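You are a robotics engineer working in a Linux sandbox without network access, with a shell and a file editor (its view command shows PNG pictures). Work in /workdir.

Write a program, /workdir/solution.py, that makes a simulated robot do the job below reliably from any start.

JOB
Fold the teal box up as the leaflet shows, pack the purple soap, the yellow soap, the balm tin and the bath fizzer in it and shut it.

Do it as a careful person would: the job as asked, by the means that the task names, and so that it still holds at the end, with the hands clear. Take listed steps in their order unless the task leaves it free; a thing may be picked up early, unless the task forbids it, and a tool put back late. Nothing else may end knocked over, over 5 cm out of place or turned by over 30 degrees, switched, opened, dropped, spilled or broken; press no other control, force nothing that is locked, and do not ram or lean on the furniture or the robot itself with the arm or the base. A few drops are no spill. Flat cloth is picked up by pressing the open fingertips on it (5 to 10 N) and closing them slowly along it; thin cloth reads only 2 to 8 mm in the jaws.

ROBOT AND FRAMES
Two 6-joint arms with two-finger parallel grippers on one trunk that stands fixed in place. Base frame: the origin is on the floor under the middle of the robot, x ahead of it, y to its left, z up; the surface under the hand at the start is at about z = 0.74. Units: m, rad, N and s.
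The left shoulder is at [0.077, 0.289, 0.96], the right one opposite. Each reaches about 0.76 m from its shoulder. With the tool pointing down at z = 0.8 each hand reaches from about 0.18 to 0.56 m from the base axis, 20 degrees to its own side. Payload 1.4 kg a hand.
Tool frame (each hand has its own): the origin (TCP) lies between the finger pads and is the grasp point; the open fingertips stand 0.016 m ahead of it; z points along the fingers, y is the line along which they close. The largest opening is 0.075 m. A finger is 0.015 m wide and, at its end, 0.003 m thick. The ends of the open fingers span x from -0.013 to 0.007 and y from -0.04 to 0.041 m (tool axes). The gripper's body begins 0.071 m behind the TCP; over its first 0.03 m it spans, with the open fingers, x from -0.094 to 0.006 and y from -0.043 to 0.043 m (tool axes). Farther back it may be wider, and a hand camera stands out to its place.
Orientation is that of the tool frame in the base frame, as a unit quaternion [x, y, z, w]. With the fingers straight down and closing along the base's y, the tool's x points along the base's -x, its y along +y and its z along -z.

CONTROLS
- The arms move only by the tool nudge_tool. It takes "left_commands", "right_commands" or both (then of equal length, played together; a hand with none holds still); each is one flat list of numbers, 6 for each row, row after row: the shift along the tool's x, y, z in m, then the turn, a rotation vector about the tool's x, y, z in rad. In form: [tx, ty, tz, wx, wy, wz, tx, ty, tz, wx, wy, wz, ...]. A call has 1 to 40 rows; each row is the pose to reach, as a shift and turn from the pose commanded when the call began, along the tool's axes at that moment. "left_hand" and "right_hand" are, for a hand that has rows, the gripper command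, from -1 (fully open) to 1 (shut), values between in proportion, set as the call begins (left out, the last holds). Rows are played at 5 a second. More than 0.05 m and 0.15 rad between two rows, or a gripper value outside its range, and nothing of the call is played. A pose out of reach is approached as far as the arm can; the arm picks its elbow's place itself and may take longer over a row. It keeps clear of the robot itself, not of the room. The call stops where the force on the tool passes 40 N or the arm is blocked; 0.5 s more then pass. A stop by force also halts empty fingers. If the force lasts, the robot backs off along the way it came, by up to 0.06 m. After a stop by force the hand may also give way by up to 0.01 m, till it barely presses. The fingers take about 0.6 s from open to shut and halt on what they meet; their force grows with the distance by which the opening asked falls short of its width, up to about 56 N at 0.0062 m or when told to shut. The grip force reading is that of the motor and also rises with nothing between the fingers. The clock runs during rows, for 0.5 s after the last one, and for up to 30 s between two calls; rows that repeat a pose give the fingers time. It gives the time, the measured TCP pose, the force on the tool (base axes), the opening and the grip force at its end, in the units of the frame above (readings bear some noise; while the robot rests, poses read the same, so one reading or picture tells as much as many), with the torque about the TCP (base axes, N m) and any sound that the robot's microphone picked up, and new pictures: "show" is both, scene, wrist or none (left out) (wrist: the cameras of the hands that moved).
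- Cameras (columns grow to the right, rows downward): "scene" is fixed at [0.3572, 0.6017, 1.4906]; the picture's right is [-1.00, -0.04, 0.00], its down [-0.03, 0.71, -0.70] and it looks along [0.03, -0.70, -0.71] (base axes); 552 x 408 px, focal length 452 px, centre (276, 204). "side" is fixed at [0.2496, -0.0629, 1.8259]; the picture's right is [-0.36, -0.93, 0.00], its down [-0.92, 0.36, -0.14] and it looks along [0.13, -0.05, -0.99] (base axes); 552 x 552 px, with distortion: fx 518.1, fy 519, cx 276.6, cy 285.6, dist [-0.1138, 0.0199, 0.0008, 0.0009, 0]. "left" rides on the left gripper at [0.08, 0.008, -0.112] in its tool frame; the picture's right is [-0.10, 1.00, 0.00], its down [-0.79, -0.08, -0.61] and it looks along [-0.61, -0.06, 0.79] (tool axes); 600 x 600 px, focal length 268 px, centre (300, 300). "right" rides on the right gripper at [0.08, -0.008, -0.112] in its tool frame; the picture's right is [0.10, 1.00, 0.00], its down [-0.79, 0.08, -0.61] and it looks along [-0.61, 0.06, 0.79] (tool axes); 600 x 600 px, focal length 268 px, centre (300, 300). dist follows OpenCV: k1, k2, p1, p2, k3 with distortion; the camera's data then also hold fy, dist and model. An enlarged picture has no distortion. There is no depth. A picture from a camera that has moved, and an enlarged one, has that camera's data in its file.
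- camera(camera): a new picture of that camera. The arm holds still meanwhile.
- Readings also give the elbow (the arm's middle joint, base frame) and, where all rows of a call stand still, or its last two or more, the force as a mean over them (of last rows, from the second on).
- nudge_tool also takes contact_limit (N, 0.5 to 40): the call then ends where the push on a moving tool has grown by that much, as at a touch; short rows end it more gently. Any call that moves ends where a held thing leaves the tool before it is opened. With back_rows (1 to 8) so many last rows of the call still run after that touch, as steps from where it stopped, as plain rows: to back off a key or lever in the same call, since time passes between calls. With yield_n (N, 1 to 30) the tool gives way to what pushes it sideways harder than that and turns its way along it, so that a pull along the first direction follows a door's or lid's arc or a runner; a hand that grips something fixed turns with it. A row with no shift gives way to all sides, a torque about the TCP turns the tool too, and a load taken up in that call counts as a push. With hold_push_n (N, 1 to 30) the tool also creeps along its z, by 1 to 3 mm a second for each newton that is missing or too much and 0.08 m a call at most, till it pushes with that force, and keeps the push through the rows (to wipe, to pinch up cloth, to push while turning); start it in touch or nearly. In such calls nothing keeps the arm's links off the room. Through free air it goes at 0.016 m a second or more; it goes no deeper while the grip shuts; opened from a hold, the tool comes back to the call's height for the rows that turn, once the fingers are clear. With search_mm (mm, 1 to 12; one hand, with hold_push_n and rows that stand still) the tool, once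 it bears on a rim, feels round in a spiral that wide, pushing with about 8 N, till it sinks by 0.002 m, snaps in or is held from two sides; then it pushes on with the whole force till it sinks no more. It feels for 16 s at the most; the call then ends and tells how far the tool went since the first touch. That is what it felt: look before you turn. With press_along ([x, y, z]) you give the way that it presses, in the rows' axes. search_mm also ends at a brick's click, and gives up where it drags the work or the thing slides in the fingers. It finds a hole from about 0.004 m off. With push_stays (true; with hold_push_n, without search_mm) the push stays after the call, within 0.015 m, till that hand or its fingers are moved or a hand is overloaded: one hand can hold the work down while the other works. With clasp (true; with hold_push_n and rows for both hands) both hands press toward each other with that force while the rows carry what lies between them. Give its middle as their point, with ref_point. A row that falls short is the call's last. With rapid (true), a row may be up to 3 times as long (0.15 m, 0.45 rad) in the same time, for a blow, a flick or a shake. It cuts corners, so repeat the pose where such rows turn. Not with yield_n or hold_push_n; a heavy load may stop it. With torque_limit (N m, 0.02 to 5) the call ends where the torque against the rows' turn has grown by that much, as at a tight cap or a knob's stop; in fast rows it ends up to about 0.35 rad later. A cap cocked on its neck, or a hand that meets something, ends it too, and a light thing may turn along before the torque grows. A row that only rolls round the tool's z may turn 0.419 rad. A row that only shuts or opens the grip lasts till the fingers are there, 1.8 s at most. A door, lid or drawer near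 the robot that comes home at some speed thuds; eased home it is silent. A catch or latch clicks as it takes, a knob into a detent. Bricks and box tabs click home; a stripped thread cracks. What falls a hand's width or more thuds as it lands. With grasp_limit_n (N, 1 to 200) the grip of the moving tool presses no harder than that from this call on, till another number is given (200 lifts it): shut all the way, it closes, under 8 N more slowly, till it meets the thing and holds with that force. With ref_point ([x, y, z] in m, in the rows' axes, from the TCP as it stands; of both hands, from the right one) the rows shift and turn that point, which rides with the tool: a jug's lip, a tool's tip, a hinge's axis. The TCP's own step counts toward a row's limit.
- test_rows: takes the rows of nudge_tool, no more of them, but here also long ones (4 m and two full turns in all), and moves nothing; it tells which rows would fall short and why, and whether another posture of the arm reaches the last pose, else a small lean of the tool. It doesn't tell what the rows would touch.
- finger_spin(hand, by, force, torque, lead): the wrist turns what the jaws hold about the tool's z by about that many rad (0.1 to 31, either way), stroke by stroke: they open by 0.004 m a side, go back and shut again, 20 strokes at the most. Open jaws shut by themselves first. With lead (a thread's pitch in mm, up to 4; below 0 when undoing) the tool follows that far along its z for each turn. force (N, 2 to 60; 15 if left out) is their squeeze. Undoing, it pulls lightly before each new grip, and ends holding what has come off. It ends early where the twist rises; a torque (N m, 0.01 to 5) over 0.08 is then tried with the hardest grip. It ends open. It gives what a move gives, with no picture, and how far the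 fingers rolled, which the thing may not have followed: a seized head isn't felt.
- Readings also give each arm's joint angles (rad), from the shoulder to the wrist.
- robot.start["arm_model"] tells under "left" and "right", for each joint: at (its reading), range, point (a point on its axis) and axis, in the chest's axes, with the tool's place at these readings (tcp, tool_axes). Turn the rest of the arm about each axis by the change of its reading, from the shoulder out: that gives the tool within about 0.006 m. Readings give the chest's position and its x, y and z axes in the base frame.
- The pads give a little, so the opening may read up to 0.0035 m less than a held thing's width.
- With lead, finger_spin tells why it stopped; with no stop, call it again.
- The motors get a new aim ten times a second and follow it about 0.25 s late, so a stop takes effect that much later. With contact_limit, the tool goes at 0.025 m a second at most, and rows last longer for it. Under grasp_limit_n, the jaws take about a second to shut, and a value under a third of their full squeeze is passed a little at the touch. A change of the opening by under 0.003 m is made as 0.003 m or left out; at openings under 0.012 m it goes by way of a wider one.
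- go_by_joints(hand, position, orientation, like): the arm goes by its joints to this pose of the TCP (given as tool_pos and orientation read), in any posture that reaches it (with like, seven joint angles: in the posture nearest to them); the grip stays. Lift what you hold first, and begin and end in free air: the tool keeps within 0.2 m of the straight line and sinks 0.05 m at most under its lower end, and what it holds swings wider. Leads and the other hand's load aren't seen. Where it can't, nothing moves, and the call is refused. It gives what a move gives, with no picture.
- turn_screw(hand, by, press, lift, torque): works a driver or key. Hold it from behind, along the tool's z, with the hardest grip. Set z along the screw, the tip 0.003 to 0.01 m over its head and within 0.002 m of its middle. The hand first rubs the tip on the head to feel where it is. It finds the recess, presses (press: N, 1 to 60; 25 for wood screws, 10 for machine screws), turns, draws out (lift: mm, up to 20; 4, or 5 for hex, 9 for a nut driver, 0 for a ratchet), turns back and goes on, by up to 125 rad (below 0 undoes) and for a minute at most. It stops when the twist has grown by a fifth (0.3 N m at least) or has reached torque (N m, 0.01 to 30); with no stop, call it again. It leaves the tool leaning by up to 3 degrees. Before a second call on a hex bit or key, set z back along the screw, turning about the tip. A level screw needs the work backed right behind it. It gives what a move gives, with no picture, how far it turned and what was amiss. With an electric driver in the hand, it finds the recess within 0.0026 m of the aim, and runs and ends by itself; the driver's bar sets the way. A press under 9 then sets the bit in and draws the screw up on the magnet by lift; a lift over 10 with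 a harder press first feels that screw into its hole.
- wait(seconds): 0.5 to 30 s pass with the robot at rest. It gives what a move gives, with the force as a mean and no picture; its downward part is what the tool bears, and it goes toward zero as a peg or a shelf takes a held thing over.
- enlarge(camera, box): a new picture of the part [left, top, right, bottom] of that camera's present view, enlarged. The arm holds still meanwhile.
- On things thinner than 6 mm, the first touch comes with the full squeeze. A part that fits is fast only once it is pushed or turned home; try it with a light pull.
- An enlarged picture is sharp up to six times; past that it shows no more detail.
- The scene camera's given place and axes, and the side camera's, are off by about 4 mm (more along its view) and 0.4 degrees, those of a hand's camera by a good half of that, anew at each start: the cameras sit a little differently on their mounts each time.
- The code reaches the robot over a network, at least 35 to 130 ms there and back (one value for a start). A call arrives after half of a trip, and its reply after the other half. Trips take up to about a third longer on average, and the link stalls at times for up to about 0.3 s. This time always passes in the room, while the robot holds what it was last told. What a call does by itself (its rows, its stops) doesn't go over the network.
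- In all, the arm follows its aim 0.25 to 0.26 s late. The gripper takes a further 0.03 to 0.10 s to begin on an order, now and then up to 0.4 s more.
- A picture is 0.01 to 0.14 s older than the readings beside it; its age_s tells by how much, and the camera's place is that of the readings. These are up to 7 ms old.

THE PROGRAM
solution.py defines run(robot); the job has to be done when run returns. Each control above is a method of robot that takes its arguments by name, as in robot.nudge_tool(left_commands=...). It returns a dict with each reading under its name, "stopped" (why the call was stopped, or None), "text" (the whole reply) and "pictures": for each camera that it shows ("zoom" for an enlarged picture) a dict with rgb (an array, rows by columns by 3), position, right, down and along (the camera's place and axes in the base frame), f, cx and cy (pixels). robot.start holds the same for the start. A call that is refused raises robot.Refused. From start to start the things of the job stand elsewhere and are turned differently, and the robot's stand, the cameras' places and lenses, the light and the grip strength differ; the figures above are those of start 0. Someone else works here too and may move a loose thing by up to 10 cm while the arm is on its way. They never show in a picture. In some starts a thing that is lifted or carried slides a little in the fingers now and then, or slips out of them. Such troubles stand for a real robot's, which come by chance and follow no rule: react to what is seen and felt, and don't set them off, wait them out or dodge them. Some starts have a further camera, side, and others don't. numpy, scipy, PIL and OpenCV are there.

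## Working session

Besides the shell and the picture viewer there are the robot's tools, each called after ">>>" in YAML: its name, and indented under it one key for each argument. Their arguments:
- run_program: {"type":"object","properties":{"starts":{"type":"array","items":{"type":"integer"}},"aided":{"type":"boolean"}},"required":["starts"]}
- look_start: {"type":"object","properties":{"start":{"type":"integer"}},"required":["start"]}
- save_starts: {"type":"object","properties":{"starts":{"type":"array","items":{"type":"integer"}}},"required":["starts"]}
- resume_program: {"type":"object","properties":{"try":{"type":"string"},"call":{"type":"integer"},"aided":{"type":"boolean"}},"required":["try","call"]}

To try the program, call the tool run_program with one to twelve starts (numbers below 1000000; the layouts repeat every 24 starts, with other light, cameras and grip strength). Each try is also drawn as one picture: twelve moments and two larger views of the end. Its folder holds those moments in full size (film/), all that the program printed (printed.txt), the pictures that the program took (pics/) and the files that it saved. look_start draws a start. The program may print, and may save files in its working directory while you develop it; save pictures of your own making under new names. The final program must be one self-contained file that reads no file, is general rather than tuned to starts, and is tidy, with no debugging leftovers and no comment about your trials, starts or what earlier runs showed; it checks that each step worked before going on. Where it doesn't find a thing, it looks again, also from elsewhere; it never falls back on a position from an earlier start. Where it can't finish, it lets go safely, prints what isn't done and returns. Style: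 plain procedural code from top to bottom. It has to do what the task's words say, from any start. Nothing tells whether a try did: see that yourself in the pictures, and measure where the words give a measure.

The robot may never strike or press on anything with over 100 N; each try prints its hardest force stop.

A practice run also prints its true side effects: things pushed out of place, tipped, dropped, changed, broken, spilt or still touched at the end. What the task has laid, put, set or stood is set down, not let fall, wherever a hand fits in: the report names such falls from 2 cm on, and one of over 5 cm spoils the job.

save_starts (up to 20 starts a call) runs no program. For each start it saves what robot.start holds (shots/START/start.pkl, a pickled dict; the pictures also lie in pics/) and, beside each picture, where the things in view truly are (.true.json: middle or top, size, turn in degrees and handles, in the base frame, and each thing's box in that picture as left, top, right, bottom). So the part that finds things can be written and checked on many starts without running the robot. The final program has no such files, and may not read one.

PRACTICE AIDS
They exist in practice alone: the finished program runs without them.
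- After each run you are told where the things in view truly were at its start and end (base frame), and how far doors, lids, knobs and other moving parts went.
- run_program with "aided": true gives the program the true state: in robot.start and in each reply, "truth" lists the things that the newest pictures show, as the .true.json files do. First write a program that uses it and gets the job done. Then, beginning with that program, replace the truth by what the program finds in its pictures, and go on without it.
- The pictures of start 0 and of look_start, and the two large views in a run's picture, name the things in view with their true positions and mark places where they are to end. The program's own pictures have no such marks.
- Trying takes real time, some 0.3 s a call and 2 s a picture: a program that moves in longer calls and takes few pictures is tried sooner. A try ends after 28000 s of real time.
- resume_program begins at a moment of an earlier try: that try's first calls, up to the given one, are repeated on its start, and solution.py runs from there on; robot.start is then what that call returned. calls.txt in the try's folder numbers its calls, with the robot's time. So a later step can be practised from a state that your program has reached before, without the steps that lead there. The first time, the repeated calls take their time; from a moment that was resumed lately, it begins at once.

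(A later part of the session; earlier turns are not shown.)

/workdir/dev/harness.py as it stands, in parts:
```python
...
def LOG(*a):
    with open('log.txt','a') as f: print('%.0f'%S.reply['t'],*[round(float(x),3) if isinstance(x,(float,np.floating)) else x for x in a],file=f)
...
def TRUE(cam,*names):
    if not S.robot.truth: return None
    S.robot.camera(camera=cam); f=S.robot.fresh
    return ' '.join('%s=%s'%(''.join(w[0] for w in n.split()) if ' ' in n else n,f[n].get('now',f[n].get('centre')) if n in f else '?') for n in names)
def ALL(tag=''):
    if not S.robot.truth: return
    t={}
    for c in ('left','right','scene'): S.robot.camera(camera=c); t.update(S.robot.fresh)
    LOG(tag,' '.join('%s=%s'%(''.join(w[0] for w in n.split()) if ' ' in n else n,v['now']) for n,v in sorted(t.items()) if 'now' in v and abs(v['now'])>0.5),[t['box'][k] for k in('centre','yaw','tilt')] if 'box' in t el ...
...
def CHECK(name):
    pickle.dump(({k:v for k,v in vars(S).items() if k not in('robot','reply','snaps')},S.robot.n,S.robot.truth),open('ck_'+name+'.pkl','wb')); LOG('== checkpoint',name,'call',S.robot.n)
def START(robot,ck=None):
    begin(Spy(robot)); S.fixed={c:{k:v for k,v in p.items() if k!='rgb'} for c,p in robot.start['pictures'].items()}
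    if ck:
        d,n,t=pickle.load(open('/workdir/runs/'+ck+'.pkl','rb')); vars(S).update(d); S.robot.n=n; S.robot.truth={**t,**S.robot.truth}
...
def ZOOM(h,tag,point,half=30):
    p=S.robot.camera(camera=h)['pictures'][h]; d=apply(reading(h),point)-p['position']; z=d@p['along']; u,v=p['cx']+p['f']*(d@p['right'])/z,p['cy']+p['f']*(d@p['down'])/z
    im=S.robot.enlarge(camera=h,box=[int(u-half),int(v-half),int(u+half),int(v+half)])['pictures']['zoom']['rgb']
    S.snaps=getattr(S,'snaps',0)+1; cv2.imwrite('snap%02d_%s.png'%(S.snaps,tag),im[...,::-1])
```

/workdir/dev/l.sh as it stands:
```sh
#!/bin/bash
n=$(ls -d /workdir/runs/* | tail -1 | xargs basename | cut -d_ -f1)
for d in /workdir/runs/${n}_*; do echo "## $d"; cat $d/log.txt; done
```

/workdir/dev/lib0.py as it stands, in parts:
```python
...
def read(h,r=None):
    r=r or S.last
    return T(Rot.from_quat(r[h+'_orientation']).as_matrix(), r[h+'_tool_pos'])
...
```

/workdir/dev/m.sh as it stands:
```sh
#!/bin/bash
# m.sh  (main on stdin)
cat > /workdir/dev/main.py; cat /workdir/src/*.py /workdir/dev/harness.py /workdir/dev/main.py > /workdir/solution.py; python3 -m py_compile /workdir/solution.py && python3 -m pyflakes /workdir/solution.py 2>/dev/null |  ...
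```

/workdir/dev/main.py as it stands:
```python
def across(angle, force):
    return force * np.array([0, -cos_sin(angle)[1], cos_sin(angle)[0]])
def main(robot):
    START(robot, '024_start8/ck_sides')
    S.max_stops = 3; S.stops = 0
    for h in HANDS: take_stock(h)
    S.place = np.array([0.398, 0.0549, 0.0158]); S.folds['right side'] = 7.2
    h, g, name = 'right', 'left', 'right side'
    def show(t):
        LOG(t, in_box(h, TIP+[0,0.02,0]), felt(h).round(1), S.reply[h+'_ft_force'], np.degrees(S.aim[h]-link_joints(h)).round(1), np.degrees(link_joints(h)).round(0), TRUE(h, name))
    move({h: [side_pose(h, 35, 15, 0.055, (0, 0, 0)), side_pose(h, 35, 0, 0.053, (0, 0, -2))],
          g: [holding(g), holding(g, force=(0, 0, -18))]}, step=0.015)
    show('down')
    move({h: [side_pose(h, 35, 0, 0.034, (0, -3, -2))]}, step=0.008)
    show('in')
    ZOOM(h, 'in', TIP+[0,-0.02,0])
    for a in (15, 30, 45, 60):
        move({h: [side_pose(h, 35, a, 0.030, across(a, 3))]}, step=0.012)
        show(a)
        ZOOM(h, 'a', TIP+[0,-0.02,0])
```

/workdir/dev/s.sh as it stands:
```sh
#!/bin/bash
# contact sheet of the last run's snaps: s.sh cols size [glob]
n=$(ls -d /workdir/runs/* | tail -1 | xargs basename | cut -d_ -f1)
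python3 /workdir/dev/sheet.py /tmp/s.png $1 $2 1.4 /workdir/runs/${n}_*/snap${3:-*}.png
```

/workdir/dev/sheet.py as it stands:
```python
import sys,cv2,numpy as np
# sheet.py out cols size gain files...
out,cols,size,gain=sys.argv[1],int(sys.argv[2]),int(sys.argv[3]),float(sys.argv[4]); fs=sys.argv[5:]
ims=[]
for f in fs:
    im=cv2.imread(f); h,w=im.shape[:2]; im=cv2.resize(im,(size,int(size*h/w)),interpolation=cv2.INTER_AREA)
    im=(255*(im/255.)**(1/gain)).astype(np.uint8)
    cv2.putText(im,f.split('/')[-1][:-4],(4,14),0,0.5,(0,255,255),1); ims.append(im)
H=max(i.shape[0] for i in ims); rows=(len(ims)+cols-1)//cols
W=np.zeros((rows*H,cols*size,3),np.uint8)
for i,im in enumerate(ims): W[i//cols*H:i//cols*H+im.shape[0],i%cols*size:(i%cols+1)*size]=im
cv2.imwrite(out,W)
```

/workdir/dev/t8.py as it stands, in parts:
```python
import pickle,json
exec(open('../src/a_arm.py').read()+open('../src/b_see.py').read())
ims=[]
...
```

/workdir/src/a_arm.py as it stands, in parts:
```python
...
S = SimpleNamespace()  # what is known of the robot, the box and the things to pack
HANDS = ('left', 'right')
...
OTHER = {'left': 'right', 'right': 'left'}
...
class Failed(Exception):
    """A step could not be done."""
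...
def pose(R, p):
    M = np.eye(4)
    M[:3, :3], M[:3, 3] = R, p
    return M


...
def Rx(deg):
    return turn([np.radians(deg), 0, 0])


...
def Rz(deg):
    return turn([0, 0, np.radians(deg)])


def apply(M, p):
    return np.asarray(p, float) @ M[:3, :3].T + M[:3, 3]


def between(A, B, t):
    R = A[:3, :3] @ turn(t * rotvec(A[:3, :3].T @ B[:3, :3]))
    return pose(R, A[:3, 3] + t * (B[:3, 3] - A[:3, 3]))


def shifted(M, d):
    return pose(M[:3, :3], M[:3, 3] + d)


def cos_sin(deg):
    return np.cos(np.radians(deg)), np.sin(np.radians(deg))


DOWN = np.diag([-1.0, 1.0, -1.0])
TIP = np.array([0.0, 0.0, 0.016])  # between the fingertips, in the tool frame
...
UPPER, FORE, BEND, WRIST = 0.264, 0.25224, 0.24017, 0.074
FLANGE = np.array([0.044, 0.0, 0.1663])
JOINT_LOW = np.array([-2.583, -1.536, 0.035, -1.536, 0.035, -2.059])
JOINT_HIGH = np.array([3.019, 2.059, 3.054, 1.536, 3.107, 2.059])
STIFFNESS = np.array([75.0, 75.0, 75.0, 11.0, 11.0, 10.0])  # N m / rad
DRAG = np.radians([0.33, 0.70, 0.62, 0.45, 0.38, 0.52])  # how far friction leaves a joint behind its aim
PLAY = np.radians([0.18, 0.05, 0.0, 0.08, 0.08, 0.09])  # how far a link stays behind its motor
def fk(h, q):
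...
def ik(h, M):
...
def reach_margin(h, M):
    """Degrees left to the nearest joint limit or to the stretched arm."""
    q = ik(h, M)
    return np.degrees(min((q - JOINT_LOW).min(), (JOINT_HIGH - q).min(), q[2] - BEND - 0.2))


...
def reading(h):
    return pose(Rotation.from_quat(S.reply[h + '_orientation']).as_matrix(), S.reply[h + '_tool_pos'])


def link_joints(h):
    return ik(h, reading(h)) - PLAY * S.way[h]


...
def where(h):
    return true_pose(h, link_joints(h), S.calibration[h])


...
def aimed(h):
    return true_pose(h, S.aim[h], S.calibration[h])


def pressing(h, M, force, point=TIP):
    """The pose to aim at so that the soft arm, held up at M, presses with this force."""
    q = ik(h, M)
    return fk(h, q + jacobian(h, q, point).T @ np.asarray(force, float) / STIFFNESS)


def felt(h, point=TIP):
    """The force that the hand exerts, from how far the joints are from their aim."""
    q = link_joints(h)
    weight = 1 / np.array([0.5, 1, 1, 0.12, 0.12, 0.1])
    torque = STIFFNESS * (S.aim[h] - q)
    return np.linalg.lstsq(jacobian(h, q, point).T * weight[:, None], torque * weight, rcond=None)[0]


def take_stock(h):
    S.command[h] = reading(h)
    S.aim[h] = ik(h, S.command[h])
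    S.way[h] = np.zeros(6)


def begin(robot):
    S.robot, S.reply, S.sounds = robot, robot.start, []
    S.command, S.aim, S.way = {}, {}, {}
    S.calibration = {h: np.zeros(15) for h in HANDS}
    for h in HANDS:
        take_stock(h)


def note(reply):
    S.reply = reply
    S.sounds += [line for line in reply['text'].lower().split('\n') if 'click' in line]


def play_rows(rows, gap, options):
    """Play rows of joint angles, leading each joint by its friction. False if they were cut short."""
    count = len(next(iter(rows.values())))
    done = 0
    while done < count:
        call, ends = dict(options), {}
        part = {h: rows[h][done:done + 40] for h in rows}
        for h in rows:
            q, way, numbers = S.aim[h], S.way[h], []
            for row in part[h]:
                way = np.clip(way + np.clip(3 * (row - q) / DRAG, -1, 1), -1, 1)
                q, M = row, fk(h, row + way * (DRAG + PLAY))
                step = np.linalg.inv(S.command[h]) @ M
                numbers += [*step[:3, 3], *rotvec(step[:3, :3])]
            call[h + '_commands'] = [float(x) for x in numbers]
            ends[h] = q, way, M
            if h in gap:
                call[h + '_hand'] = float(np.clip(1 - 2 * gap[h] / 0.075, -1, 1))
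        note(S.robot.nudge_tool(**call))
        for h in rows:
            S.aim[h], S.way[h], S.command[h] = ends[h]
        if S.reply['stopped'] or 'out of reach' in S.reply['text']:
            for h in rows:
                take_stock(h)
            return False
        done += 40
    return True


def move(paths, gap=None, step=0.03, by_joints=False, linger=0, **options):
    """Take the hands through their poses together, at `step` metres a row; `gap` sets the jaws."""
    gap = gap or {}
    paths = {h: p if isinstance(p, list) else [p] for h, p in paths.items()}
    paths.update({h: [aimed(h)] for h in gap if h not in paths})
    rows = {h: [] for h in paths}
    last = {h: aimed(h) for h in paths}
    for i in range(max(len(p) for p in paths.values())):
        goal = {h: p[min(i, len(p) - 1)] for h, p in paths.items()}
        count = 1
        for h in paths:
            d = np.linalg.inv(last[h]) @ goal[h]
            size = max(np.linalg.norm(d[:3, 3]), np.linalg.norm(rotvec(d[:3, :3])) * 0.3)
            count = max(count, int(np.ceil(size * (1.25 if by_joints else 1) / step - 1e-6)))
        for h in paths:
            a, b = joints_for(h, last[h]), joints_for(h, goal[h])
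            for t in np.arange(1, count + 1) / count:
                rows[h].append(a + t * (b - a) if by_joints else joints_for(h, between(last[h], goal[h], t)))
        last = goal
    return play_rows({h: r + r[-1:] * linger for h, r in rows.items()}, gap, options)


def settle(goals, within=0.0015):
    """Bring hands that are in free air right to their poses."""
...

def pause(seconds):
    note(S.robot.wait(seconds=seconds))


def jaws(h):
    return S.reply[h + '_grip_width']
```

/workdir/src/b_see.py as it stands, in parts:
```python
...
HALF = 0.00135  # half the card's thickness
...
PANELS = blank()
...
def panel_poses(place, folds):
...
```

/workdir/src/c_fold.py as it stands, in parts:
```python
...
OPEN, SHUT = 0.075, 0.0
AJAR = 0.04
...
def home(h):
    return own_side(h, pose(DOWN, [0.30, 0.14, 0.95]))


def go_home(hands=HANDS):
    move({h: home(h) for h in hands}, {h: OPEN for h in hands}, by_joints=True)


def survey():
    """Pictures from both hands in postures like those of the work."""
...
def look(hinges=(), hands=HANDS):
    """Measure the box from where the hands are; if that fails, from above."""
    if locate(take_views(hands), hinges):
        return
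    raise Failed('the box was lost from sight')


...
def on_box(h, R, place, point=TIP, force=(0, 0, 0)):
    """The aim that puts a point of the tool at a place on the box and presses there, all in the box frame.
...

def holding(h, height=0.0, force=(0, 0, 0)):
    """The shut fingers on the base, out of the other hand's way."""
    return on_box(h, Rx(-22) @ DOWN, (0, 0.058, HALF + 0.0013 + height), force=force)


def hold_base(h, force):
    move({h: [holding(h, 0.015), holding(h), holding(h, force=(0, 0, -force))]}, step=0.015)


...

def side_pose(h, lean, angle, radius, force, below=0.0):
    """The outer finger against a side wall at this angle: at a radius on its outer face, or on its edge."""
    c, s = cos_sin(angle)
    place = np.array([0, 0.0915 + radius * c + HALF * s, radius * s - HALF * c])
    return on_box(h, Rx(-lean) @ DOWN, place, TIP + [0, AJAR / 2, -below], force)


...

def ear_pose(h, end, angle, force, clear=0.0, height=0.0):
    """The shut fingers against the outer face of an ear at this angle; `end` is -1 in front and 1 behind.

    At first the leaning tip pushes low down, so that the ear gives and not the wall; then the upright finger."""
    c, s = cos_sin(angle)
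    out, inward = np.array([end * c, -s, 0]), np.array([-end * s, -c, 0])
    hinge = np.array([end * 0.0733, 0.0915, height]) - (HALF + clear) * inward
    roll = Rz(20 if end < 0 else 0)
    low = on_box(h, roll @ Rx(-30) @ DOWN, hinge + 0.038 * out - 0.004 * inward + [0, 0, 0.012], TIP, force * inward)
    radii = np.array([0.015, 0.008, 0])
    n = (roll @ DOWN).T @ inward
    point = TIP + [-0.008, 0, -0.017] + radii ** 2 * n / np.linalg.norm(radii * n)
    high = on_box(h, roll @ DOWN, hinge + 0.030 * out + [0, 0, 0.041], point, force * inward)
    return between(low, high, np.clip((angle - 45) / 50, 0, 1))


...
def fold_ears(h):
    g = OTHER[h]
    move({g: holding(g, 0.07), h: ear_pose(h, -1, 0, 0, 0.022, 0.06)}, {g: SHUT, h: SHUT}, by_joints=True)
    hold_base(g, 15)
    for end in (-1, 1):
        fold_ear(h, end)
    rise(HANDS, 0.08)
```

>>> resume_program:
  try: "024_start8"
  call: 127
  aided: true

```text
start 8: the program ran to its end; ended at 281 s after 22 calls; force stops 0; side effects: gift box is still touched; gift box right side is still touched; picture: runs/025_start8/film.png
truly, at the start (base frame, m): teal box middle [0.383, 0.05, 0.741], turned -90.0 degrees; purple soap middle [0.28, 0.381, 0.751], turned 131.0 degrees; teal box inside top [0.385, 0.05, 0.743], turned -90.0 degrees; yellow soap middle [0.314, -0.124, 0.751], turned 79.0 degrees; balm tin middle [0.337, 0.262, 0.75], turned 87.0 degrees; bath fizzer middle [0.252, -0.205, 0.752], turned 98.0 degrees; teal box right front ear middle [0.283, -0.063, 0.741], turned to -0.0 degrees (shut 90.0, open 0.0); teal box right side middle [0.383, -0.063, 0.741], turned to 0.0 degrees (shut 90.0, open 0.0); teal box left front ear middle [0.283, 0.163, 0.741], turned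 to -0.0 degrees (shut 90.0, open 0.0); teal box left side middle [0.383, 0.163, 0.741], turned to 0.0 degrees (shut 90.0, open 0.0); teal box front wall middle [0.285, 0.05, 0.741], turned to -0.0 degrees (shut 90.0, open 0.0); teal box wall top middle [0.26, 0.05, 0.741], turned to -0.0 degrees (shut 90.0, open 0.0); teal box inner wall middle [0.236, 0.05, 0.741], turned to 0.0 degrees (shut 90.0, open 0.0); teal box right back ear middle [0.481, -0.063, 0.741], turned to 0.0 degrees (shut 90.0, open 0.0); teal box left back ear middle [0.481, 0.163, 0.741], turned to 0.0 degrees (shut 90.0, open 0.0); teal box back wall middle [0.482, 0.05, 0.741], turned to -0.0 degrees (shut 90.0, open 0.0)
truly, at the end (base frame, m): teal box middle [0.4, 0.051, 0.742], turned -90.0 degrees; purple soap middle [0.28, 0.381, 0.751], turned 131.0 degrees; teal box inside top [0.401, 0.051, 0.744], turned -90.0 degrees; yellow soap middle [0.314, -0.124, 0.751], turned 79.0 degrees; balm tin middle [0.337, 0.262, 0.75], turned 87.0 degrees; bath fizzer middle [0.252, -0.205, 0.752], turned 98.0 degrees; teal box left side middle [0.4, 0.145, 0.763], turned to 83.7 degrees (shut 90.0, open 0.0); teal box right side middle [0.399, -0.057, 0.757], turned to 40.3 degrees (shut 90.0, open 0.0); teal box right front ear middle [0.299, -0.057, 0.757], turned to 0.0 degrees (shut 90.0, open 0.0); teal box left back ear middle [0.497, 0.15, 0.762], turned to -13.2 degrees (shut 90.0, open 0.0); teal box left front ear middle [0.3, 0.151, 0.762], turned to -13.2 degrees (shut 90.0, open 0.0); teal box right back ear middle [0.496, -0.058, 0.757], turned to 0.0 degrees (shut 90.0, open 0.0); teal box front wall middle [0.301, 0.051, 0.742], turned to 0.0 degrees (shut 90.0, open 0.0); teal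 box back wall middle [0.498, 0.05, 0.742], turned to 0.1 degrees (shut 90.0, open 0.0); teal box wall top middle [0.276, 0.051, 0.742], turned to -0.0 degrees (shut 90.0, open 0.0); teal box inner wall middle [0.252, 0.051, 0.742], turned to -0.0 degrees (shut 90.0, open 0.0)
truly, parts that move: teal box right front ear turns from 90 (shut) to 0 (open) degrees: -0 at the start, -0 to -0 on the way, 0 at the end; teal box right side turns from 90 (shut) to 0 (open) degrees: 0 at the start, 0 to 40.3 on the way, 40.3 at the end; teal box left front ear turns from 90 (shut) to 0 (open) degrees: -0 at the start, -28 to -0 on the way, -13.2 at the end; teal box left side turns from 90 (shut) to 0 (open) degrees: 0 at the start, 0 to 146 on the way, 83.7 at the end; teal box front wall turns from 90 (shut) to 0 (open) degrees: -0 at the start, -0 to 0.3 on the way, 0 at the end; teal box wall top turns from 90 (shut) to 0 (open) degrees: -0 at the start, -0 to -0 on the way, -0 at the end; teal box inner wall turns from 90 (shut) to 0 (open) degrees: 0 at the start, 0 to 0 on the way, -0 at the end; teal box right back ear turns from 90 (shut) to 0 (open) degrees: 0 at the start, 0 to 0.1 on the way, 0 at the end
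```

```bash
cd /workdir; dev/l.sh; dev/s.sh 5 260
```

```text
## /workdir/runs/025_start8
273 down [-0.0019  0.1481 -0.0009] [-0.3  1.1 -2.7] [-0.2, -0.3, 4.2] [ 0.3  1.1 -0.6  0.1  1.   0.6] [ 16.  44. 103.  24.  56.  22.] rs=7.6
275 in [-0.001   0.1279 -0.0004] [-0.3  4.3 -3.6] [-5.5, -5.4, 4.0] [ 1.3  0.7 -0.6 -1.  -0.4  0.8] [ 18.  45. 101.  23.  56.  25.] rs=10.0
276 15 [-0.0001  0.1253  0.0087] [-0.1  3.1 -0.8] [4.1, -2.5, -6.9] [ 1.1 -0.5 -0.9 -0.8 -1.1  1.2] [ 19.  44. 101.  24.  56.  26.] rs=22.7
278 30 [-0.0002  0.1231  0.0148] [-0.4  3.5 -0.4] [1.3, -4.0, -5.1] [ 1.3 -0.4 -1.3 -0.6 -1.7  1.2] [ 19.  44. 101.  25.  56.  26.] rs=28.4
279 45 [-0.0002  0.1217  0.0189] [-0.4  4.5  0.3] [-1.2, -5.3, -5.1] [ 1.4 -0.3 -1.4 -1.1 -2.9  1.6] [ 20.  43. 100.  26.  57.  27.] rs=31.5
280 60 [-0.0004  0.1178  0.0223] [-0.6  5.2 -0.2] [-0.6, -5.7, -4.8] [ 1.7 -0.2 -1.7 -1.1 -3.1  1.7] [ 20.  42. 100.  26.  58.  27.] rs=40.3
```

View /tmp/s.png

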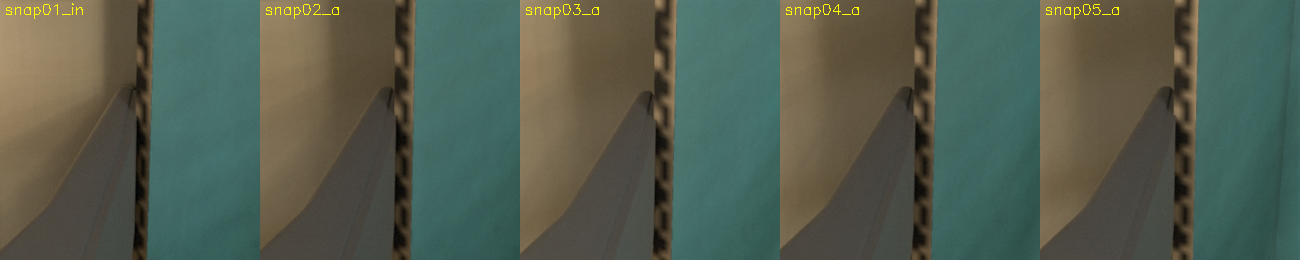

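```bash
cd /workdir; dev/m.sh <<'EOF'
def main(robot):
    START(robot)
    S.max_stops = 9
    h = 'right'
    go_home()
    def show(t):
        LOG(t, 'cmd', S.command[h][:3,3], 'read', reading(h)[:3,3], np.degrees(S.aim[h]-link_joints(h)).round(1))
    show('home')
    move({h: pose(Rx(-45) @ DOWN, [0.40, 0.0, 0.82])})
    LOG(S.reply['text'])
    show('far')
    go_home(); show('home')
    r = S.robot.nudge_tool(right_commands=[0,0,0.003,0,0,0, 0,0,0.006,0,0,0, 0,0,0.003,0,0,0, 0,0,0,0,0,0], contact_limit=0.5); note(r); LOG(r['text'][:600]); take_stock(h)
    move({h: pose(DOWN, [0.40, -0.1, 0.85])})
    go_home(); show('home')
EOF
```

```text
(no output)
```

>>> run_program:
  starts: [8]
  aided: true

```text
start 8: the program ran to its end; ended at 10 s after 6 calls; force stops 0; side effects: none; picture: runs/026_start8/film.png
truly, at the start (base frame, m): teal box middle [0.383, 0.05, 0.741], turned -90.0 degrees; purple soap middle [0.28, 0.381, 0.751], turned 131.0 degrees; teal box inside top [0.385, 0.05, 0.743], turned -90.0 degrees; yellow soap middle [0.314, -0.124, 0.751], turned 79.0 degrees; balm tin middle [0.337, 0.262, 0.75], turned 87.0 degrees; bath fizzer middle [0.252, -0.205, 0.752], turned 98.0 degrees; teal box right front ear middle [0.283, -0.063, 0.741], turned to -0.0 degrees (shut 90.0, open 0.0); teal box right side middle [0.383, -0.063, 0.741], turned to 0.0 degrees (shut 90.0, open 0.0); teal box left front ear middle [0.283, 0.163, 0.741], turned to -0.0 degrees (shut 90.0, open 0.0); teal box left side middle [0.383, 0.163, 0.741], turned to 0.0 degrees (shut 90.0, open 0.0); teal box front wall middle [0.285, 0.05, 0.741], turned to -0.0 degrees (shut 90.0, open 0.0); teal box wall top middle [0.26, 0.05, 0.741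], turned to -0.0 degrees (shut 90.0, open 0.0); teal box inner wall middle [0.236, 0.05, 0.741], turned to 0.0 degrees (shut 90.0, open 0.0); teal box right back ear middle [0.481, -0.063, 0.741], turned to 0.0 degrees (shut 90.0, open 0.0); teal box left back ear middle [0.481, 0.163, 0.741], turned to 0.0 degrees (shut 90.0, open 0.0); teal box back wall middle [0.482, 0.05, 0.741], turned to -0.0 degrees (shut 90.0, open 0.0)
truly, at the end (base frame, m): teal box middle [0.383, 0.05, 0.741], turned -90.0 degrees; purple soap middle [0.28, 0.381, 0.751], turned 131.0 degrees; teal box inside top [0.385, 0.05, 0.743], turned -90.0 degrees; yellow soap middle [0.314, -0.124, 0.751], turned 79.0 degrees; balm tin middle [0.337, 0.262, 0.75], turned 87.0 degrees; bath fizzer middle [0.252, -0.205, 0.752], turned 98.0 degrees; teal box left front ear middle [0.283, 0.163, 0.741], turned to -0.0 degrees (shut 90.0, open 0.0); teal box right front ear middle [0.283, -0.063, 0.741], turned to -0.0 degrees (shut 90.0, open 0.0); teal box left side middle [0.383, 0.163, 0.741], turned to 0.0 degrees (shut 90.0, open 0.0); teal box front wall middle [0.285, 0.05, 0.741], turned to -0.0 degrees (shut 90.0, open 0.0); teal box wall top middle [0.26, 0.05, 0.741], turned to -0.0 degrees (shut 90.0, open 0.0); teal box inner wall middle [0.236, 0.05, 0.741], turned to 0.0 degrees (shut 90.0, open 0.0); teal box right side middle [0.383, -0.063, 0.741], turned to 0.0 degrees (shut 90.0, open 0.0); teal box left back ear middle [0.481, 0.163, 0.741], turned to 0.0 degrees (shut 90.0, open 0.0); teal box right back ear middle [0.481, -0.063, 0.741], turned to 0.0 degrees (shut 90.0, open 0.0); teal box back wall middle [0.482, 0.05, 0.741], turned to -0.0 degrees (shut 90.0, open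 0.0)
truly, parts that move: teal box right front ear turns from 90 (shut) to 0 (open) degrees: -0 at the start, -0 to -0 on the way, -0 at the end; teal box right side turns from 90 (shut) to 0 (open) degrees: 0 at the start, 0 to 0 on the way, 0 at the end; teal box left front ear turns from 90 (shut) to 0 (open) degrees: -0 at the start, -0 to -0 on the way, -0 at the end; teal box left side turns from 90 (shut) to 0 (open) degrees: 0 at the start, 0 to 0 on the way, 0 at the end; teal box front wall turns from 90 (shut) to 0 (open) degrees: -0 at the start, -0 to -0 on the way, -0 at the end; teal box wall top turns from 90 (shut) to 0 (open) degrees: -0 at the start, -0 to -0 on the way, -0 at the end; teal box inner wall turns from 90 (shut) to 0 (open) degrees: 0 at the start, 0 to 0 on the way, 0 at the end; teal box right back ear turns from 90 (shut) to 0 (open) degrees: 0 at the start, 0 to 0 on the way, 0 at the end
```

```bash
cd /workdir; dev/l.sh | cut -c1-700
```

```text
## /workdir/runs/026_start8
2 home cmd [ 0.3003 -0.1417  0.951 ] read [ 0.3013 -0.1402  0.9505] [ 0.  -0.1  0.2 -0.   0.1  0.2]
2 !!STOP 2 None ['roached as far as the arm can: row 5 (row 5: the arm would meet the other arm; short by 0.025 m and 0.087 rad)']
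3 t: 3.1
left_tool_pos: [0.2998, 0.1381, 0.9498]
left_orientation: [0.0, 1.0, -0.001, -0.002]
left_ft_force: [-2.5, 2.4, -1.6]
left_moment: [-0.02, -0.04, -0.04]
left_grip_width: 0.075
left_finger_force: 0.0
left_joint angles: [0.517, 0.215, 0.0, 1.707, 1.22, 1.567, 0.517]
left_elbow: [0.1261, 0.2619, 1.2179]
right_tool_pos: [0.3503, -0.0675, 0.8851]
right_orientation: [0.001, 0.98, -0.2, -0.001]
right_ft_force: [-4.9, -6.8, -1.0]
right_moment: [0.09, 0.04, 0.05]
right_grip_width: 0.075
right_finger_force: 0.1
right_joint angles: [0.726, 0.843, 0.0, 1.073, 1.503, 1.868, 0.77]
right_elbow: [0.2219, -0.156, 1.1349]
right hand out of reach, approached as far as the arm can: row 5 (row 5: the arm would meet the other arm; short by 0.025 m and 0.087 rad)
right joints allow a turn about the tool's z of: [1.222, 0.0]
chest position: [-0.0002, 0.0, 0.9599]
chest axes: [[1.0, 0.0, 0.0], [0.0, 1.0, 0.0], [0.0, 0.0, 1.0]]
3 far cmd [ 0.3503 -0.0675  0.8851] read [ 0.3503 -0.0675  0.8851] [0. 0. 0. 0. 0. 0.]
5 home cmd [ 0.3003 -0.1417  0.951 ] read [ 0.2996 -0.1399  0.9459] [-0.7 -0.2 -0.7  0.7 -0.9 -0.2]
5 !!STOP 4 stopped in row 2 (right hand): the force on the tool changed by as much as was asked; the commanded pose now lies on the row's line, as far along as the tool got []
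6 t: 6.0
left_tool_pos: [0.3001, 0.1386, 0.9499]
left_orientation: [0.0, 1.0, -0.001, -0.001]
left_ft_force: [-1.2, 0.6, -0.2]
left_moment: [-0.02, -0.03, -0.02]
left_grip_width: 0.075
left_finger_force: 0.0
left_joint angles: [0.515, 0.215, 0.0, 1.707, 1.22, 1.567, 0.515]
left_elbow: [0.1261, 0.2619, 1.2179]
right_tool_pos: [0.2993, -0.1405, 0.9437]
right_orientation: [-0.003, 1.0, -0.008, 0.003]
right_ft_force: [2.1, 1.6, 0.4]
right_moment: [-0.02, 0.01, 0.02]
right_grip_width: 0.075
right_finger_force: 0.0
right_joint angles: [0.522, 0.215, 0.0, 1.731, 1.201, 1.587, 0.517]
right_elbow: [0.126
10 home cmd [ 0.2936 -0.1387  0.9517] read [ 0.298  -0.1392  0.9529] [ 0.3  1.1 -0.7  0.5  0.8  0.4]
```

```bash
cd /workdir; python3 - <<'EOF'
import re
s=open('src/a_arm.py').read()
s=s.replace('''def take_stock(h):
    S.command[h] = reading(h)''','''def take_stock(h):
    """Take the arm's commanded pose to be the measured one."""
    S.command[h] = reading(h)''')
s=s.replace('''    S.command, S.aim, S.way = {}, {}, {}
''','''    S.command, S.aim, S.way, S.adrift = {}, {}, {}, set()
''')
s=s.replace('''    """Play rows of joint angles, leading each joint by its friction. False if they were cut short."""''','''    """Play rows of joint angles, leading each joint by its friction."""''')
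s=s.replace('''                q, M = row, fk(h, row + way * (DRAG + PLAY))
''','''                q, M = row, fk(h, np.clip(row + way * (DRAG + PLAY), JOINT_LOW, JOINT_HIGH))
''')
s=s.replace('''JOINT_LOW = np.array([-2.583, -1.536, 0.035, -1.536, 0.035, -2.059])
JOINT_HIGH = np.array([3.019, 2.059, 3.054, 1.536, 3.107, 2.059])''','''JOINT_LOW = np.array([-2.57, -1.52, BEND + 0.15, -1.52, 0.05, -2.045])
JOINT_HIGH = np.array([3.0, 2.04, 3.04, 1.52, 3.09, 2.045])''')
s=s.replace('''    return np.degrees(min((q - JOINT_LOW).min(), (JOINT_HIGH - q).min(), q[2] - BEND - 0.2))''','''    return np.degrees(min((q - JOINT_LOW).min(), (JOINT_HIGH - q).min()))''')
s=s.replace('''            for h in rows:
                take_stock(h)
            return False
        done += 40
    return True
''','''            for h in rows:
                take_stock(h)
                S.adrift.add(h)
            raise Failed('a move was cut short')
        done += 40
''')
s=s.replace('''    return play_rows({h: r + r[-1:] * linger''','''    play_rows({h: r + r[-1:] * linger''')
s=s.replace('''def pause(seconds):''','''def find_command(h):
    """After a move was cut short: come to the same aim from both sides; the mean pose is the commanded one."""
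    q, seen = S.aim[h], []
    for side in (1, -1):
        play_rows({h: [q + side * 0.02, q + side * 0.04, q + side * 0.02, q, q]}, {}, {})
        seen.append(np.linalg.inv(fk(h, q)) @ fk(h, link_joints(h)))
    S.command[h] = fk(h, q) @ between(*seen, 0.5) @ np.linalg.inv(fk(h, q)) @ S.command[h]
    S.aim[h] = ik(h, fk(h, q) @ between(*seen, 0.5))
    S.adrift.discard(h)


def pause(seconds):''')
open('src/a_arm.py','w').write(s)

c=open('src/c_fold.py').read()
head=c[:c.index('def side_pose')]
ears=c[c.index('def ear_pose'):]
head=head.replace('''    move({h: home(h) for h in hands}, {h: OPEN for h in hands}, by_joints=True)
''','''    move({h: home(h) for h in hands}, {h: OPEN for h in hands}, by_joints=True)
    for h in S.adrift & set(hands):
        find_command(h)
''')
mid='''def hinge(name, along=0.0):
    """A crease's frame: x along it, y toward the flat flap's edge, z out of the inner face of its parent."""
    p = PANELS[name]
    axes = np.c_[p.axis, np.cross([0, 0, 1], p.axis), [0, 0, 1]]
    return panel_poses(S.place, S.folds)[p.parent] @ pose(axes, p.point + along * p.axis)


def at_hinge(h, F, camera, lean, place, point, force=(0, 0)):
    """The aim for a hand that closes across the crease F, leans outward and has its camera toward `camera` degrees.

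    `point` is (outward, up) from between the fingertips along the hand's axes; it is put at `place`, (y, z) in F."""
    flip = 1 if F[:2, 0] @ cos_sin(camera) < 0 else -1
    R = Rx(-lean) @ Rz(90 - 90 * flip) @ DOWN
    tool_point = TIP + [0, flip * point[0], -point[1]]
    return pressing(h, F @ pose(R, [0, *place] - R @ tool_point), F[:3, :3] @ [0, *force], tool_point)


def in_hinge(h, F, outward=0.0):
    """Where the point this far outward from between the fingertips is, as (y, z) in F."""
    M = np.linalg.inv(F) @ where(h)
    return apply(M, TIP + [0, np.sign(M[1, 1]) * outward, 0])[1:]


def crease(h, name, width, along, camera, roll, squeeze=18):
    """Break the crease of a flap that lies flat.

    One fingertip holds the card down at the crease, the other is squeezed on the flap's edge and rolls it up."""
    gap = width + 0.008

    def astride(roll, height=0.0, force=(0, 0), share=0.0, gap=gap):
        inner = gap / 2 + 0.002
        place = np.array([-0.0045, HALF + height]) + share * 2 * inner * np.array(cos_sin(roll))
        return at_hinge(h, hinge(name, along), camera, -roll, place, ((2 * share - 1) * inner, 0), force)

    move({h: astride(-4, 0.06)}, {h: gap}, by_joints=True)
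    look([], [h])
    move({h: astride(-4, 0.008)}, step=0.02)
    settle({h: astride(-4, 0.008)})
    move({h: [astride(-4, 0, (0, -n), 0.27) for n in (0, 8, 24)]}, step=0.01, linger=1)
    gap = width + 0.003
    move({h: astride(-4, 0, (-5, -25), 0.2, gap)}, {h: SHUT}, linger=6, grasp_limit_n=squeeze)
    LOG('shut', name, jaws(h), in_hinge(h, hinge(name, along), -jaws(h) / 2), felt(h).round(1))
    if jaws(h) > width - 0.008:
        move({h: [astride(a, 0, (-11, -26), 0, gap) for a in np.linspace(4, roll, 6)]}, step=0.01, linger=3)
        LOG('rolled', jaws(h), in_hinge(h, hinge(name, along), -jaws(h) / 2), felt(h).round(1), TRUE(h, name))
        move({h: astride(roll - 6, 0, (0, -4), 0, gap)}, step=0.02)
    move({h: aimed(h)}, {h: width + 0.02}, linger=2, grasp_limit_n=200)
    move({h: [shifted(aimed(h), [0, 0, 0.025]), astride(0, 0.07)]})
    S.folds[name] = 10
    look([name], [h])
    LOG('creased', S.folds[name], TRUE(h, name))


def fold_over(h, name, width, along, camera, holder, seconds):
    """Take a creased flap up by its edge, fold it far past upright and keep it there, so that it stays up."""
    g, F, lean, low = OTHER[h], hinge(name, along), 14, 0.62 * width

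    def finger(y, z, force=(0, 0)):
        return at_hinge(h, F, camera, lean, (y, z), (AJAR / 2, 0), force)

    def on_face(angle, push):
        c, s = cos_sin(angle)
        return finger(low * c + HALF * s, low * s - HALF * c, (-push * s, push * c))

    first = S.folds[name]
    move({h: finger(width + 0.01, 0.06), g: holder(g, 0.07)}, {h: AJAR, g: SHUT}, by_joints=True)
    move({h: [finger(width + 0.01, 0.012), finger(width + 0.008, 0)], g: [holder(g, 0.012), holder(g)]}, step=0.018)
    move({h: finger(width, -0.0005), g: holder(g, 0, 18)}, step=0.012)
    path = [finger(width * cos_sin(a)[0], min(low, width * (cos_sin(a)[1] - cos_sin(first)[1])), (-push, 0))
            for a, push in ((first, 2), (25, 3), (38, 4), (52, 5), (70, 5))]
    move({h: path}, step=0.01)
    LOG('up', TRUE(h, name), in_hinge(h, F, AJAR / 2), felt(h).round(1))
    move({h: [on_face(a, 6) for a in np.linspace(90, 140, 5)]}, step=0.012)
    LOG('over', TRUE(h, name), in_hinge(h, F, AJAR / 2), felt(h).round(1))
    pause(seconds)
    move({h: [on_face(a, 0) for a in (125, 100, 75)] + [finger(0.016, low), finger(0.016, 0.07)],
          g: [holder(g, 0, 18)] * 3 + [holder(g), holder(g, 0.07)]}, step=0.02)
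    S.folds[name] = 80
    look([name])
    LOG('set', name, S.folds[name], S.place, TRUE(h, name))


'''
head=head.replace('''def holding(h, height=0.0, force=(0, 0, 0)):
    """The shut fingers on the base, out of the other hand's way."""
    return on_box(h, Rx(-22) @ DOWN, (0, 0.058, HALF + 0.0013 + height), force=force)


def hold_base(h, force):
    move({h: [holding(h, 0.015), holding(h), holding(h, force=(0, 0, -force))]}, step=0.015)
''','''def holding(h, height=0.0, force=0.0):
    """The shut fingers on the base, out of the other hand's way."""
    return on_box(h, Rx(-22) @ DOWN, (0, 0.058, HALF + 0.0013 + height), force=(0, 0, -force))


def hold_base(h, force):
    move({h: [holding(h, 0.015), holding(h), holding(h, 0, force)]}, step=0.015)
''')
open('src/c_fold.py','w').write(head+mid+ears)
EOF
dev/m.sh <<'EOF'
def main(robot):
    START(robot, '021_start8/ck_slid')
    S.max_stops = 3; S.adrift=set()
    go_home()
    move({'right': pose(DOWN, [0.3,-0.25,0.95])})
    crease('left', 'left side', 0.043, -0.02, 180, 36)
    crease('left', 'right side', 0.043, 0.03, 180, 36)
    crease('left', 'top', 0.048, 0.0, 90, 48)
    ALL()
    go_home()
    CHECK('creased')
    for h in HANDS:
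        fold_over(h, h+' side', 0.043, 0, 180, holding, 8)
    ALL()
    CHECK('sides')
    for h in HANDS:
        fold_ears(h)
    go_home()
    ALL()
    CHECK('ears')
EOF
```

```text
(no output)
```

>>> resume_program:
  try: "021_start8"
  call: 31
  aided: true

```text
start 8: the program ran to its end; ended at 105 s after 38 calls; force stops 0; side effects: none; picture: runs/027_start8/film.png
truly, at the start (base frame, m): teal box middle [0.383, 0.05, 0.741], turned -90.0 degrees; purple soap middle [0.28, 0.381, 0.751], turned 131.0 degrees; teal box inside top [0.385, 0.05, 0.743], turned -90.0 degrees; yellow soap middle [0.314, -0.124, 0.751], turned 79.0 degrees; balm tin middle [0.337, 0.262, 0.75], turned 87.0 degrees; bath fizzer middle [0.252, -0.205, 0.752], turned 98.0 degrees; teal box right front ear middle [0.283, -0.063, 0.741], turned to -0.0 degrees (shut 90.0, open 0.0); teal box right side middle [0.383, -0.063, 0.741], turned to 0.0 degrees (shut 90.0, open 0.0); teal box left front ear middle [0.283, 0.163, 0.741], turned to -0.0 degrees (shut 90.0, open 0.0); teal box left side middle [0.383, 0.163, 0.741], turned to 0.0 degrees (shut 90.0, open 0.0); teal box front wall middle [0.285, 0.05, 0.741], turned to -0.0 degrees (shut 90.0, open 0.0); teal box wall top middle [0.26, 0.05, 0.741], turned to -0.0 degrees (shut 90.0, open 0.0); teal box inner wall middle [0.236, 0.05, 0.741], turned to 0.0 degrees (shut 90.0, open 0.0); teal box right back ear middle [0.481, -0.063, 0.741], turned to 0.0 degrees (shut 90.0, open 0.0); teal box left back ear middle [0.481, 0.163, 0.741], turned to 0.0 degrees (shut 90.0, open 0.0); teal box back wall middle [0.482, 0.05, 0.741], turned to -0.0 degrees (shut 90.0, open 0.0)
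truly, at the end (base frame, m): teal box middle [0.432, 0.074, 0.742], turned -93.0 degrees; purple soap middle [0.28, 0.381, 0.751], turned 131.0 degrees; teal box inside top [0.433, 0.074, 0.743], turned -93.0 degrees; yellow soap middle [0.314, -0.124, 0.751], turned 79.0 degrees; balm tin middle [0.337, 0.262, 0.75], turned 87.0 degrees; bath fizzer middle [0.252, -0.205, 0.752], turned 98.0 degrees; teal box inner wall middle [0.286, 0.082, 0.749], turned to 20.5 degrees (shut 90.0, open 0.0); teal box wall top middle [0.309, 0.081, 0.742], turned to 0.7 degrees (shut 90.0, open 0.0); teal box front wall middle [0.334, 0.079, 0.741], turned to -0.0 degrees (shut 90.0, open 0.0); teal box left front ear middle [0.337, 0.192, 0.742], turned to 0.1 degrees (shut 90.0, open 0.0); teal box right front ear middle [0.326, -0.033, 0.742], turned to 0.1 degrees (shut 90.0, open 0.0); teal box left side middle [0.438, 0.187, 0.742], turned to 0.0 degrees (shut 90.0, open 0.0); teal box right side middle [0.426, -0.039, 0.742], turned to 0.0 degrees (shut 90.0, open 0.0); teal box back wall middle [0.53, 0.069, 0.742], turned to -0.0 degrees (shut 90.0, open 0.0); teal box left back ear middle [0.535, 0.182, 0.742], turned to 0.1 degrees (shut 90.0, open 0.0); teal box right back ear middle [0.523, -0.043, 0.742], turned to 0.1 degrees (shut 90.0, open 0.0)
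truly, parts that move: teal box right front ear turns from 90 (shut) to 0 (open) degrees: -0 at the start, -0 to 0.1 on the way, 0.1 at the end; teal box right side turns from 90 (shut) to 0 (open) degrees: 0 at the start, -0.1 to 0.2 on the way, 0 at the end; teal box left front ear turns from 90 (shut) to 0 (open) degrees: -0 at the start, -0 to 0.1 on the way, 0.1 at the end; teal box left side turns from 90 (shut) to 0 (open) degrees: 0 at the start, 0 to 0.5 on the way, 0 at the end; teal box front wall turns from 90 (shut) to 0 (open) degrees: -0 at the start, -0 to 0.1 on the way, -0 at the end; teal box wall top turns from 90 (shut) to 0 (open) degrees: -0 at the start, -0 to 0.7 on the way, 0.7 at the end; teal box inner wall turns from 90 (shut) to 0 (open) degrees: 0 at the start, 0 to 20.5 on the way, 20.5 at the end; teal box right back ear turns from 90 (shut) to 0 (open) degrees: 0 at the start, 0 to 0.1 on the way, 0.1 at the end
```

```bash
cd /workdir; dev/l.sh | cut -c1-300
```

```text
## /workdir/runs/027_start8
51 shut left side 0.046 [-0.0017 -0.004 ] [  0.5  -3.3 -23.3]
56 rolled 0.0 [-0.0144 -0.003 ] [  1.5  -6.2 -23.1] ls=0.5
62 creased 5.404 ls=0.0
73 shut right side 0.045 [ 0.0001 -0.0038] [  1.    3.6 -23.4]
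79 rolled 0.0 [-0.022  -0.0067] [ -0.5   4.  -26.1] rs=0.0
85 creased 9.3 rs=0.0
98 shut top 0.048 [ 0.0023 -0.0026] [  4.1  -0.8 -23.4]
98 !!STOP 69 stopped in row 26 (left hand): the arm was blocked (hand on something outside); the commanded pose is now the measured one []
104 Traceback (most recent call last):
  File "solution.py", line 829, in run
    try: main(robot)
         ~~~~^^^^^^^
  File "solution.py", line 842, in main
    crease('left', 'top', 0.048, 0.0, 90, 48)
    ~~~~~~^^^^^^^^^^^^^^^^^^^^^^^^^^^^^^^^^^^
  File "solution.py", line 706, in crease
    move({h: [astride(a, 0, (-11, -26), 0, gap) for a in np.linspace(4, roll, 6)]}, step=0.01, linger=3)
    ~~~~^^^^^^^^^^^^^^^^^^^^^^^^^^^^^^^^^^^^^^^^^^^^^^^^^^^^^^^^^^^^^^^^^^^^^^^^^^^^^^^^^^^^^^^^^^^^^^^^
  File "solution.py", line 220, in move
    play_rows({h: r + r[-1:] * linger for h, r in rows.items()}, gap, options)
    ~~~~~~~~~^^^^^^^^^^^^^^^^^^^^^^^^^^^^^^^^^^^^^^^^^^^^^^^^^^^^^^^^^^^^^^^^^
  File "solution.py", line 197, in play_rows
    raise Failed('a move was cut short')
<run_path>.Failed: a move was cut short
```

```bash
cd /workdir; python3 - <<'EOF'
c=open('src/c_fold.py').read()
a=c.index('def crease('); b=c.index('def fold_over')
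c=c[:a]+'''def crease(h, name, width, along, camera, roll=32, squeeze=17):
    """Break the crease of a flap that lies flat.

    One fingertip holds the card down at the crease, the other is squeezed on the flap's edge and rolls it up."""
    def astride(gap, roll, height=0.0, force=(0, 0), share=0.0):
        span = gap + 0.004
        start = np.array([min(width + 0.004 - gap, 0) - 0.002, HALF + height])
        place = start + share * span * np.array(cos_sin(roll))
        return at_hinge(h, hinge(name, along), camera, -roll, place, ((share - 0.5) * span, 0), force)

    wide = width + 0.009
    move({h: astride(wide, -4, 0.06)}, {h: wide}, by_joints=True)
    look([], [h])
    move({h: astride(wide, -4, 0.008)}, step=0.02)
    settle({h: astride(wide, -4, 0.008)})
    move({h: [astride(wide, -4, 0, (0, -n), SHARE) for n in (0, 8, 20)]}, step=0.01, linger=1)
    ZOOM(h, 'down', TIP + [0, -np.sign(hinge(name)[:3, 1] @ -where(h)[:3, 1]) * wide / 2, 0])
    move({}, {h: SHUT}, linger=6, grasp_limit_n=squeeze)
    gap = jaws(h)
    ZOOM(h, 'shut', TIP + [0, -np.sign(hinge(name)[:3, 1] @ -where(h)[:3, 1]) * gap / 2, 0])
    LOG('shut', name, jaws(h), in_hinge(h, hinge(name, along), -jaws(h) / 2), felt(h).round(1))
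    if gap > width - 0.008:
        move({h: [astride(gap, -3, 0, (-2, -22), 0.1), astride(gap, 2, 0, (-3, -23))]}, step=0.006)
        ZOOM(h, 'lift', TIP + [0, -np.sign(hinge(name)[:3, 1] @ -where(h)[:3, 1]) * gap / 2, 0])
        move({h: [astride(gap, a, 0, (-min(8, 3 + a / 4), -24)) for a in np.linspace(8, roll, 5)]}, step=0.01, linger=3)
        LOG('rolled', jaws(h), in_hinge(h, hinge(name, along), -jaws(h) / 2), felt(h).round(1), TRUE(h, name))
        move({h: astride(gap, roll - 6, 0, (0, -4))}, step=0.02)
    move({}, {h: width + 0.02}, linger=2, grasp_limit_n=200)
    move({h: [shifted(aimed(h), [0, 0, 0.025]), astride(wide, 0, 0.07)]})
    S.folds[name] = 10
    look([name], [h])
    LOG('creased', S.folds[name], TRUE(h, name))


SHARE = 0.5


'''+c[b:]
open('src/c_fold.py','w').write(c)
EOF
dev/m.sh <<'EOF'
def main(robot):
    START(robot, '021_start8/ck_slid')
    S.max_stops = 3; S.adrift=set()
    go_home()
    move({'right': pose(DOWN, [0.3,-0.25,0.95])})
    crease('left', 'left side', 0.043, -0.02, 180)
    crease('left', 'right side', 0.043, 0.03, 180)
    go_home()
    CHECK('creased')
    for h in HANDS:
        fold_over(h, h+' side', 0.043, 0, 180, holding, 8)
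    ALL()
    CHECK('sides')
    for h in HANDS:
        fold_ears(h)
    go_home()
    ALL()
    CHECK('ears')
EOF
```

```text
(no output)
```

>>> resume_program:
  try: "021_start8"
  call: 31
  aided: true

```text
start 8: the program ran to its end; ended at 220 s after 120 calls; force stops 0; side effects: gift box is still touched; gift box right back ear is still touched; picture: runs/028_start8/film.png
truly, at the start (base frame, m): teal box middle [0.383, 0.05, 0.741], turned -90.0 degrees; purple soap middle [0.28, 0.381, 0.751], turned 131.0 degrees; teal box inside top [0.385, 0.05, 0.743], turned -90.0 degrees; yellow soap middle [0.314, -0.124, 0.751], turned 79.0 degrees; balm tin middle [0.337, 0.262, 0.75], turned 87.0 degrees; bath fizzer middle [0.252, -0.205, 0.752], turned 98.0 degrees; teal box right front ear middle [0.283, -0.063, 0.741], turned to -0.0 degrees (shut 90.0, open 0.0); teal box right side middle [0.383, -0.063, 0.741], turned to 0.0 degrees (shut 90.0, open 0.0); teal box left front ear middle [0.283, 0.163, 0.741], turned to -0.0 degrees (shut 90.0, open 0.0); teal box left side middle [0.383, 0.163, 0.741], turned to 0.0 degrees (shut 90.0, open 0.0); teal box front wall middle [0.285, 0.05, 0.741], turned to -0.0 degrees (shut 90.0, open 0.0); teal box wall top middle [0.26, 0.05, 0.741], turned to -0.0 degrees (shut 90.0, open 0.0); teal box inner wall middle [0.236, 0.05, 0.741], turned to 0.0 degrees (shut 90.0, open 0.0); teal box right back ear middle [0.481, -0.063, 0.741], turned to 0.0 degrees (shut 90.0, open 0.0); teal box left back ear middle [0.481, 0.163, 0.741], turned to 0.0 degrees (shut 90.0, open 0.0); teal box back wall middle [0.482, 0.05, 0.741], turned to -0.0 degrees (shut 90.0, open 0.0)
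truly, at the end (base frame, m): teal box middle [0.4, 0.071, 0.741], turned -93.0 degrees; purple soap middle [0.28, 0.381, 0.751], turned 131.0 degrees; teal box inside top [0.402, 0.07, 0.743], turned -93.0 degrees; yellow soap middle [0.314, -0.124, 0.751], turned 79.0 degrees; balm tin middle [0.337, 0.262, 0.75], turned 87.0 degrees; bath fizzer middle [0.252, -0.205, 0.752], turned 98.0 degrees; teal box right back ear middle [0.465, -0.007, 0.768], turned to 100.1 degrees (shut 90.0, open 0.0); teal box left side middle [0.406, 0.168, 0.762], turned to 73.4 degrees (shut 90.0, open 0.0); teal box back wall middle [0.498, 0.065, 0.742], turned to 0.0 degrees (shut 90.0, open 0.0); teal box left back ear middle [0.474, 0.141, 0.769], turned to 97.8 degrees (shut 90.0, open 0.0); teal box left front ear middle [0.328, 0.147, 0.77], turned to 82.5 degrees (shut 90.0, open 0.0); teal box right side middle [0.395, -0.026, 0.762], turned to 75.6 degrees (shut 90.0, open 0.0); teal box front wall middle [0.302, 0.076, 0.742], turned to 0.0 degrees (shut 90.0, open 0.0); teal box right lid wing middle [0.588, -0.044, 0.742], turned to 0.0 degrees (shut 90.0, open 0.0); teal box lid middle [0.591, 0.06, 0.742], turned to -0.0 degrees (shut 90.0, open 0.0); teal box wall top middle [0.277, 0.078, 0.742], turned to 0.0 degrees (shut 90.0, open 0.0)
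truly, parts that move: teal box right front ear turns from 90 (shut) to 0 (open) degrees: -0 at the start, -0 to 145.7 on the way, 85.6 at the end; teal box right side turns from 90 (shut) to 0 (open) degrees: 0 at the start, 0 to 128.1 on the way, 75.6 at the end; teal box left front ear turns from 90 (shut) to 0 (open) degrees: -0 at the start, -1.9 to 140.7 on the way, 82.5 at the end; teal box left side turns from 90 (shut) to 0 (open) degrees: 0 at the start, 0 to 135.3 on the way, 73.4 at the end; teal box front wall turns from 90 (shut) to 0 (open) degrees: -0 at the start, -0 to 0.2 on the way, 0 at the end; teal box wall top turns from 90 (shut) to 0 (open) degrees: -0 at the start, -0 to -0 on the way, 0 at the end; teal box inner wall turns from 90 (shut) to 0 (open) degrees: 0 at the start, 0 to 0 on the way, -0 at the end; teal box right back ear turns from 90 (shut) to 0 (open) degrees: 0 at the start, 0 to 100.1 on the way, 100.1 at the end
```

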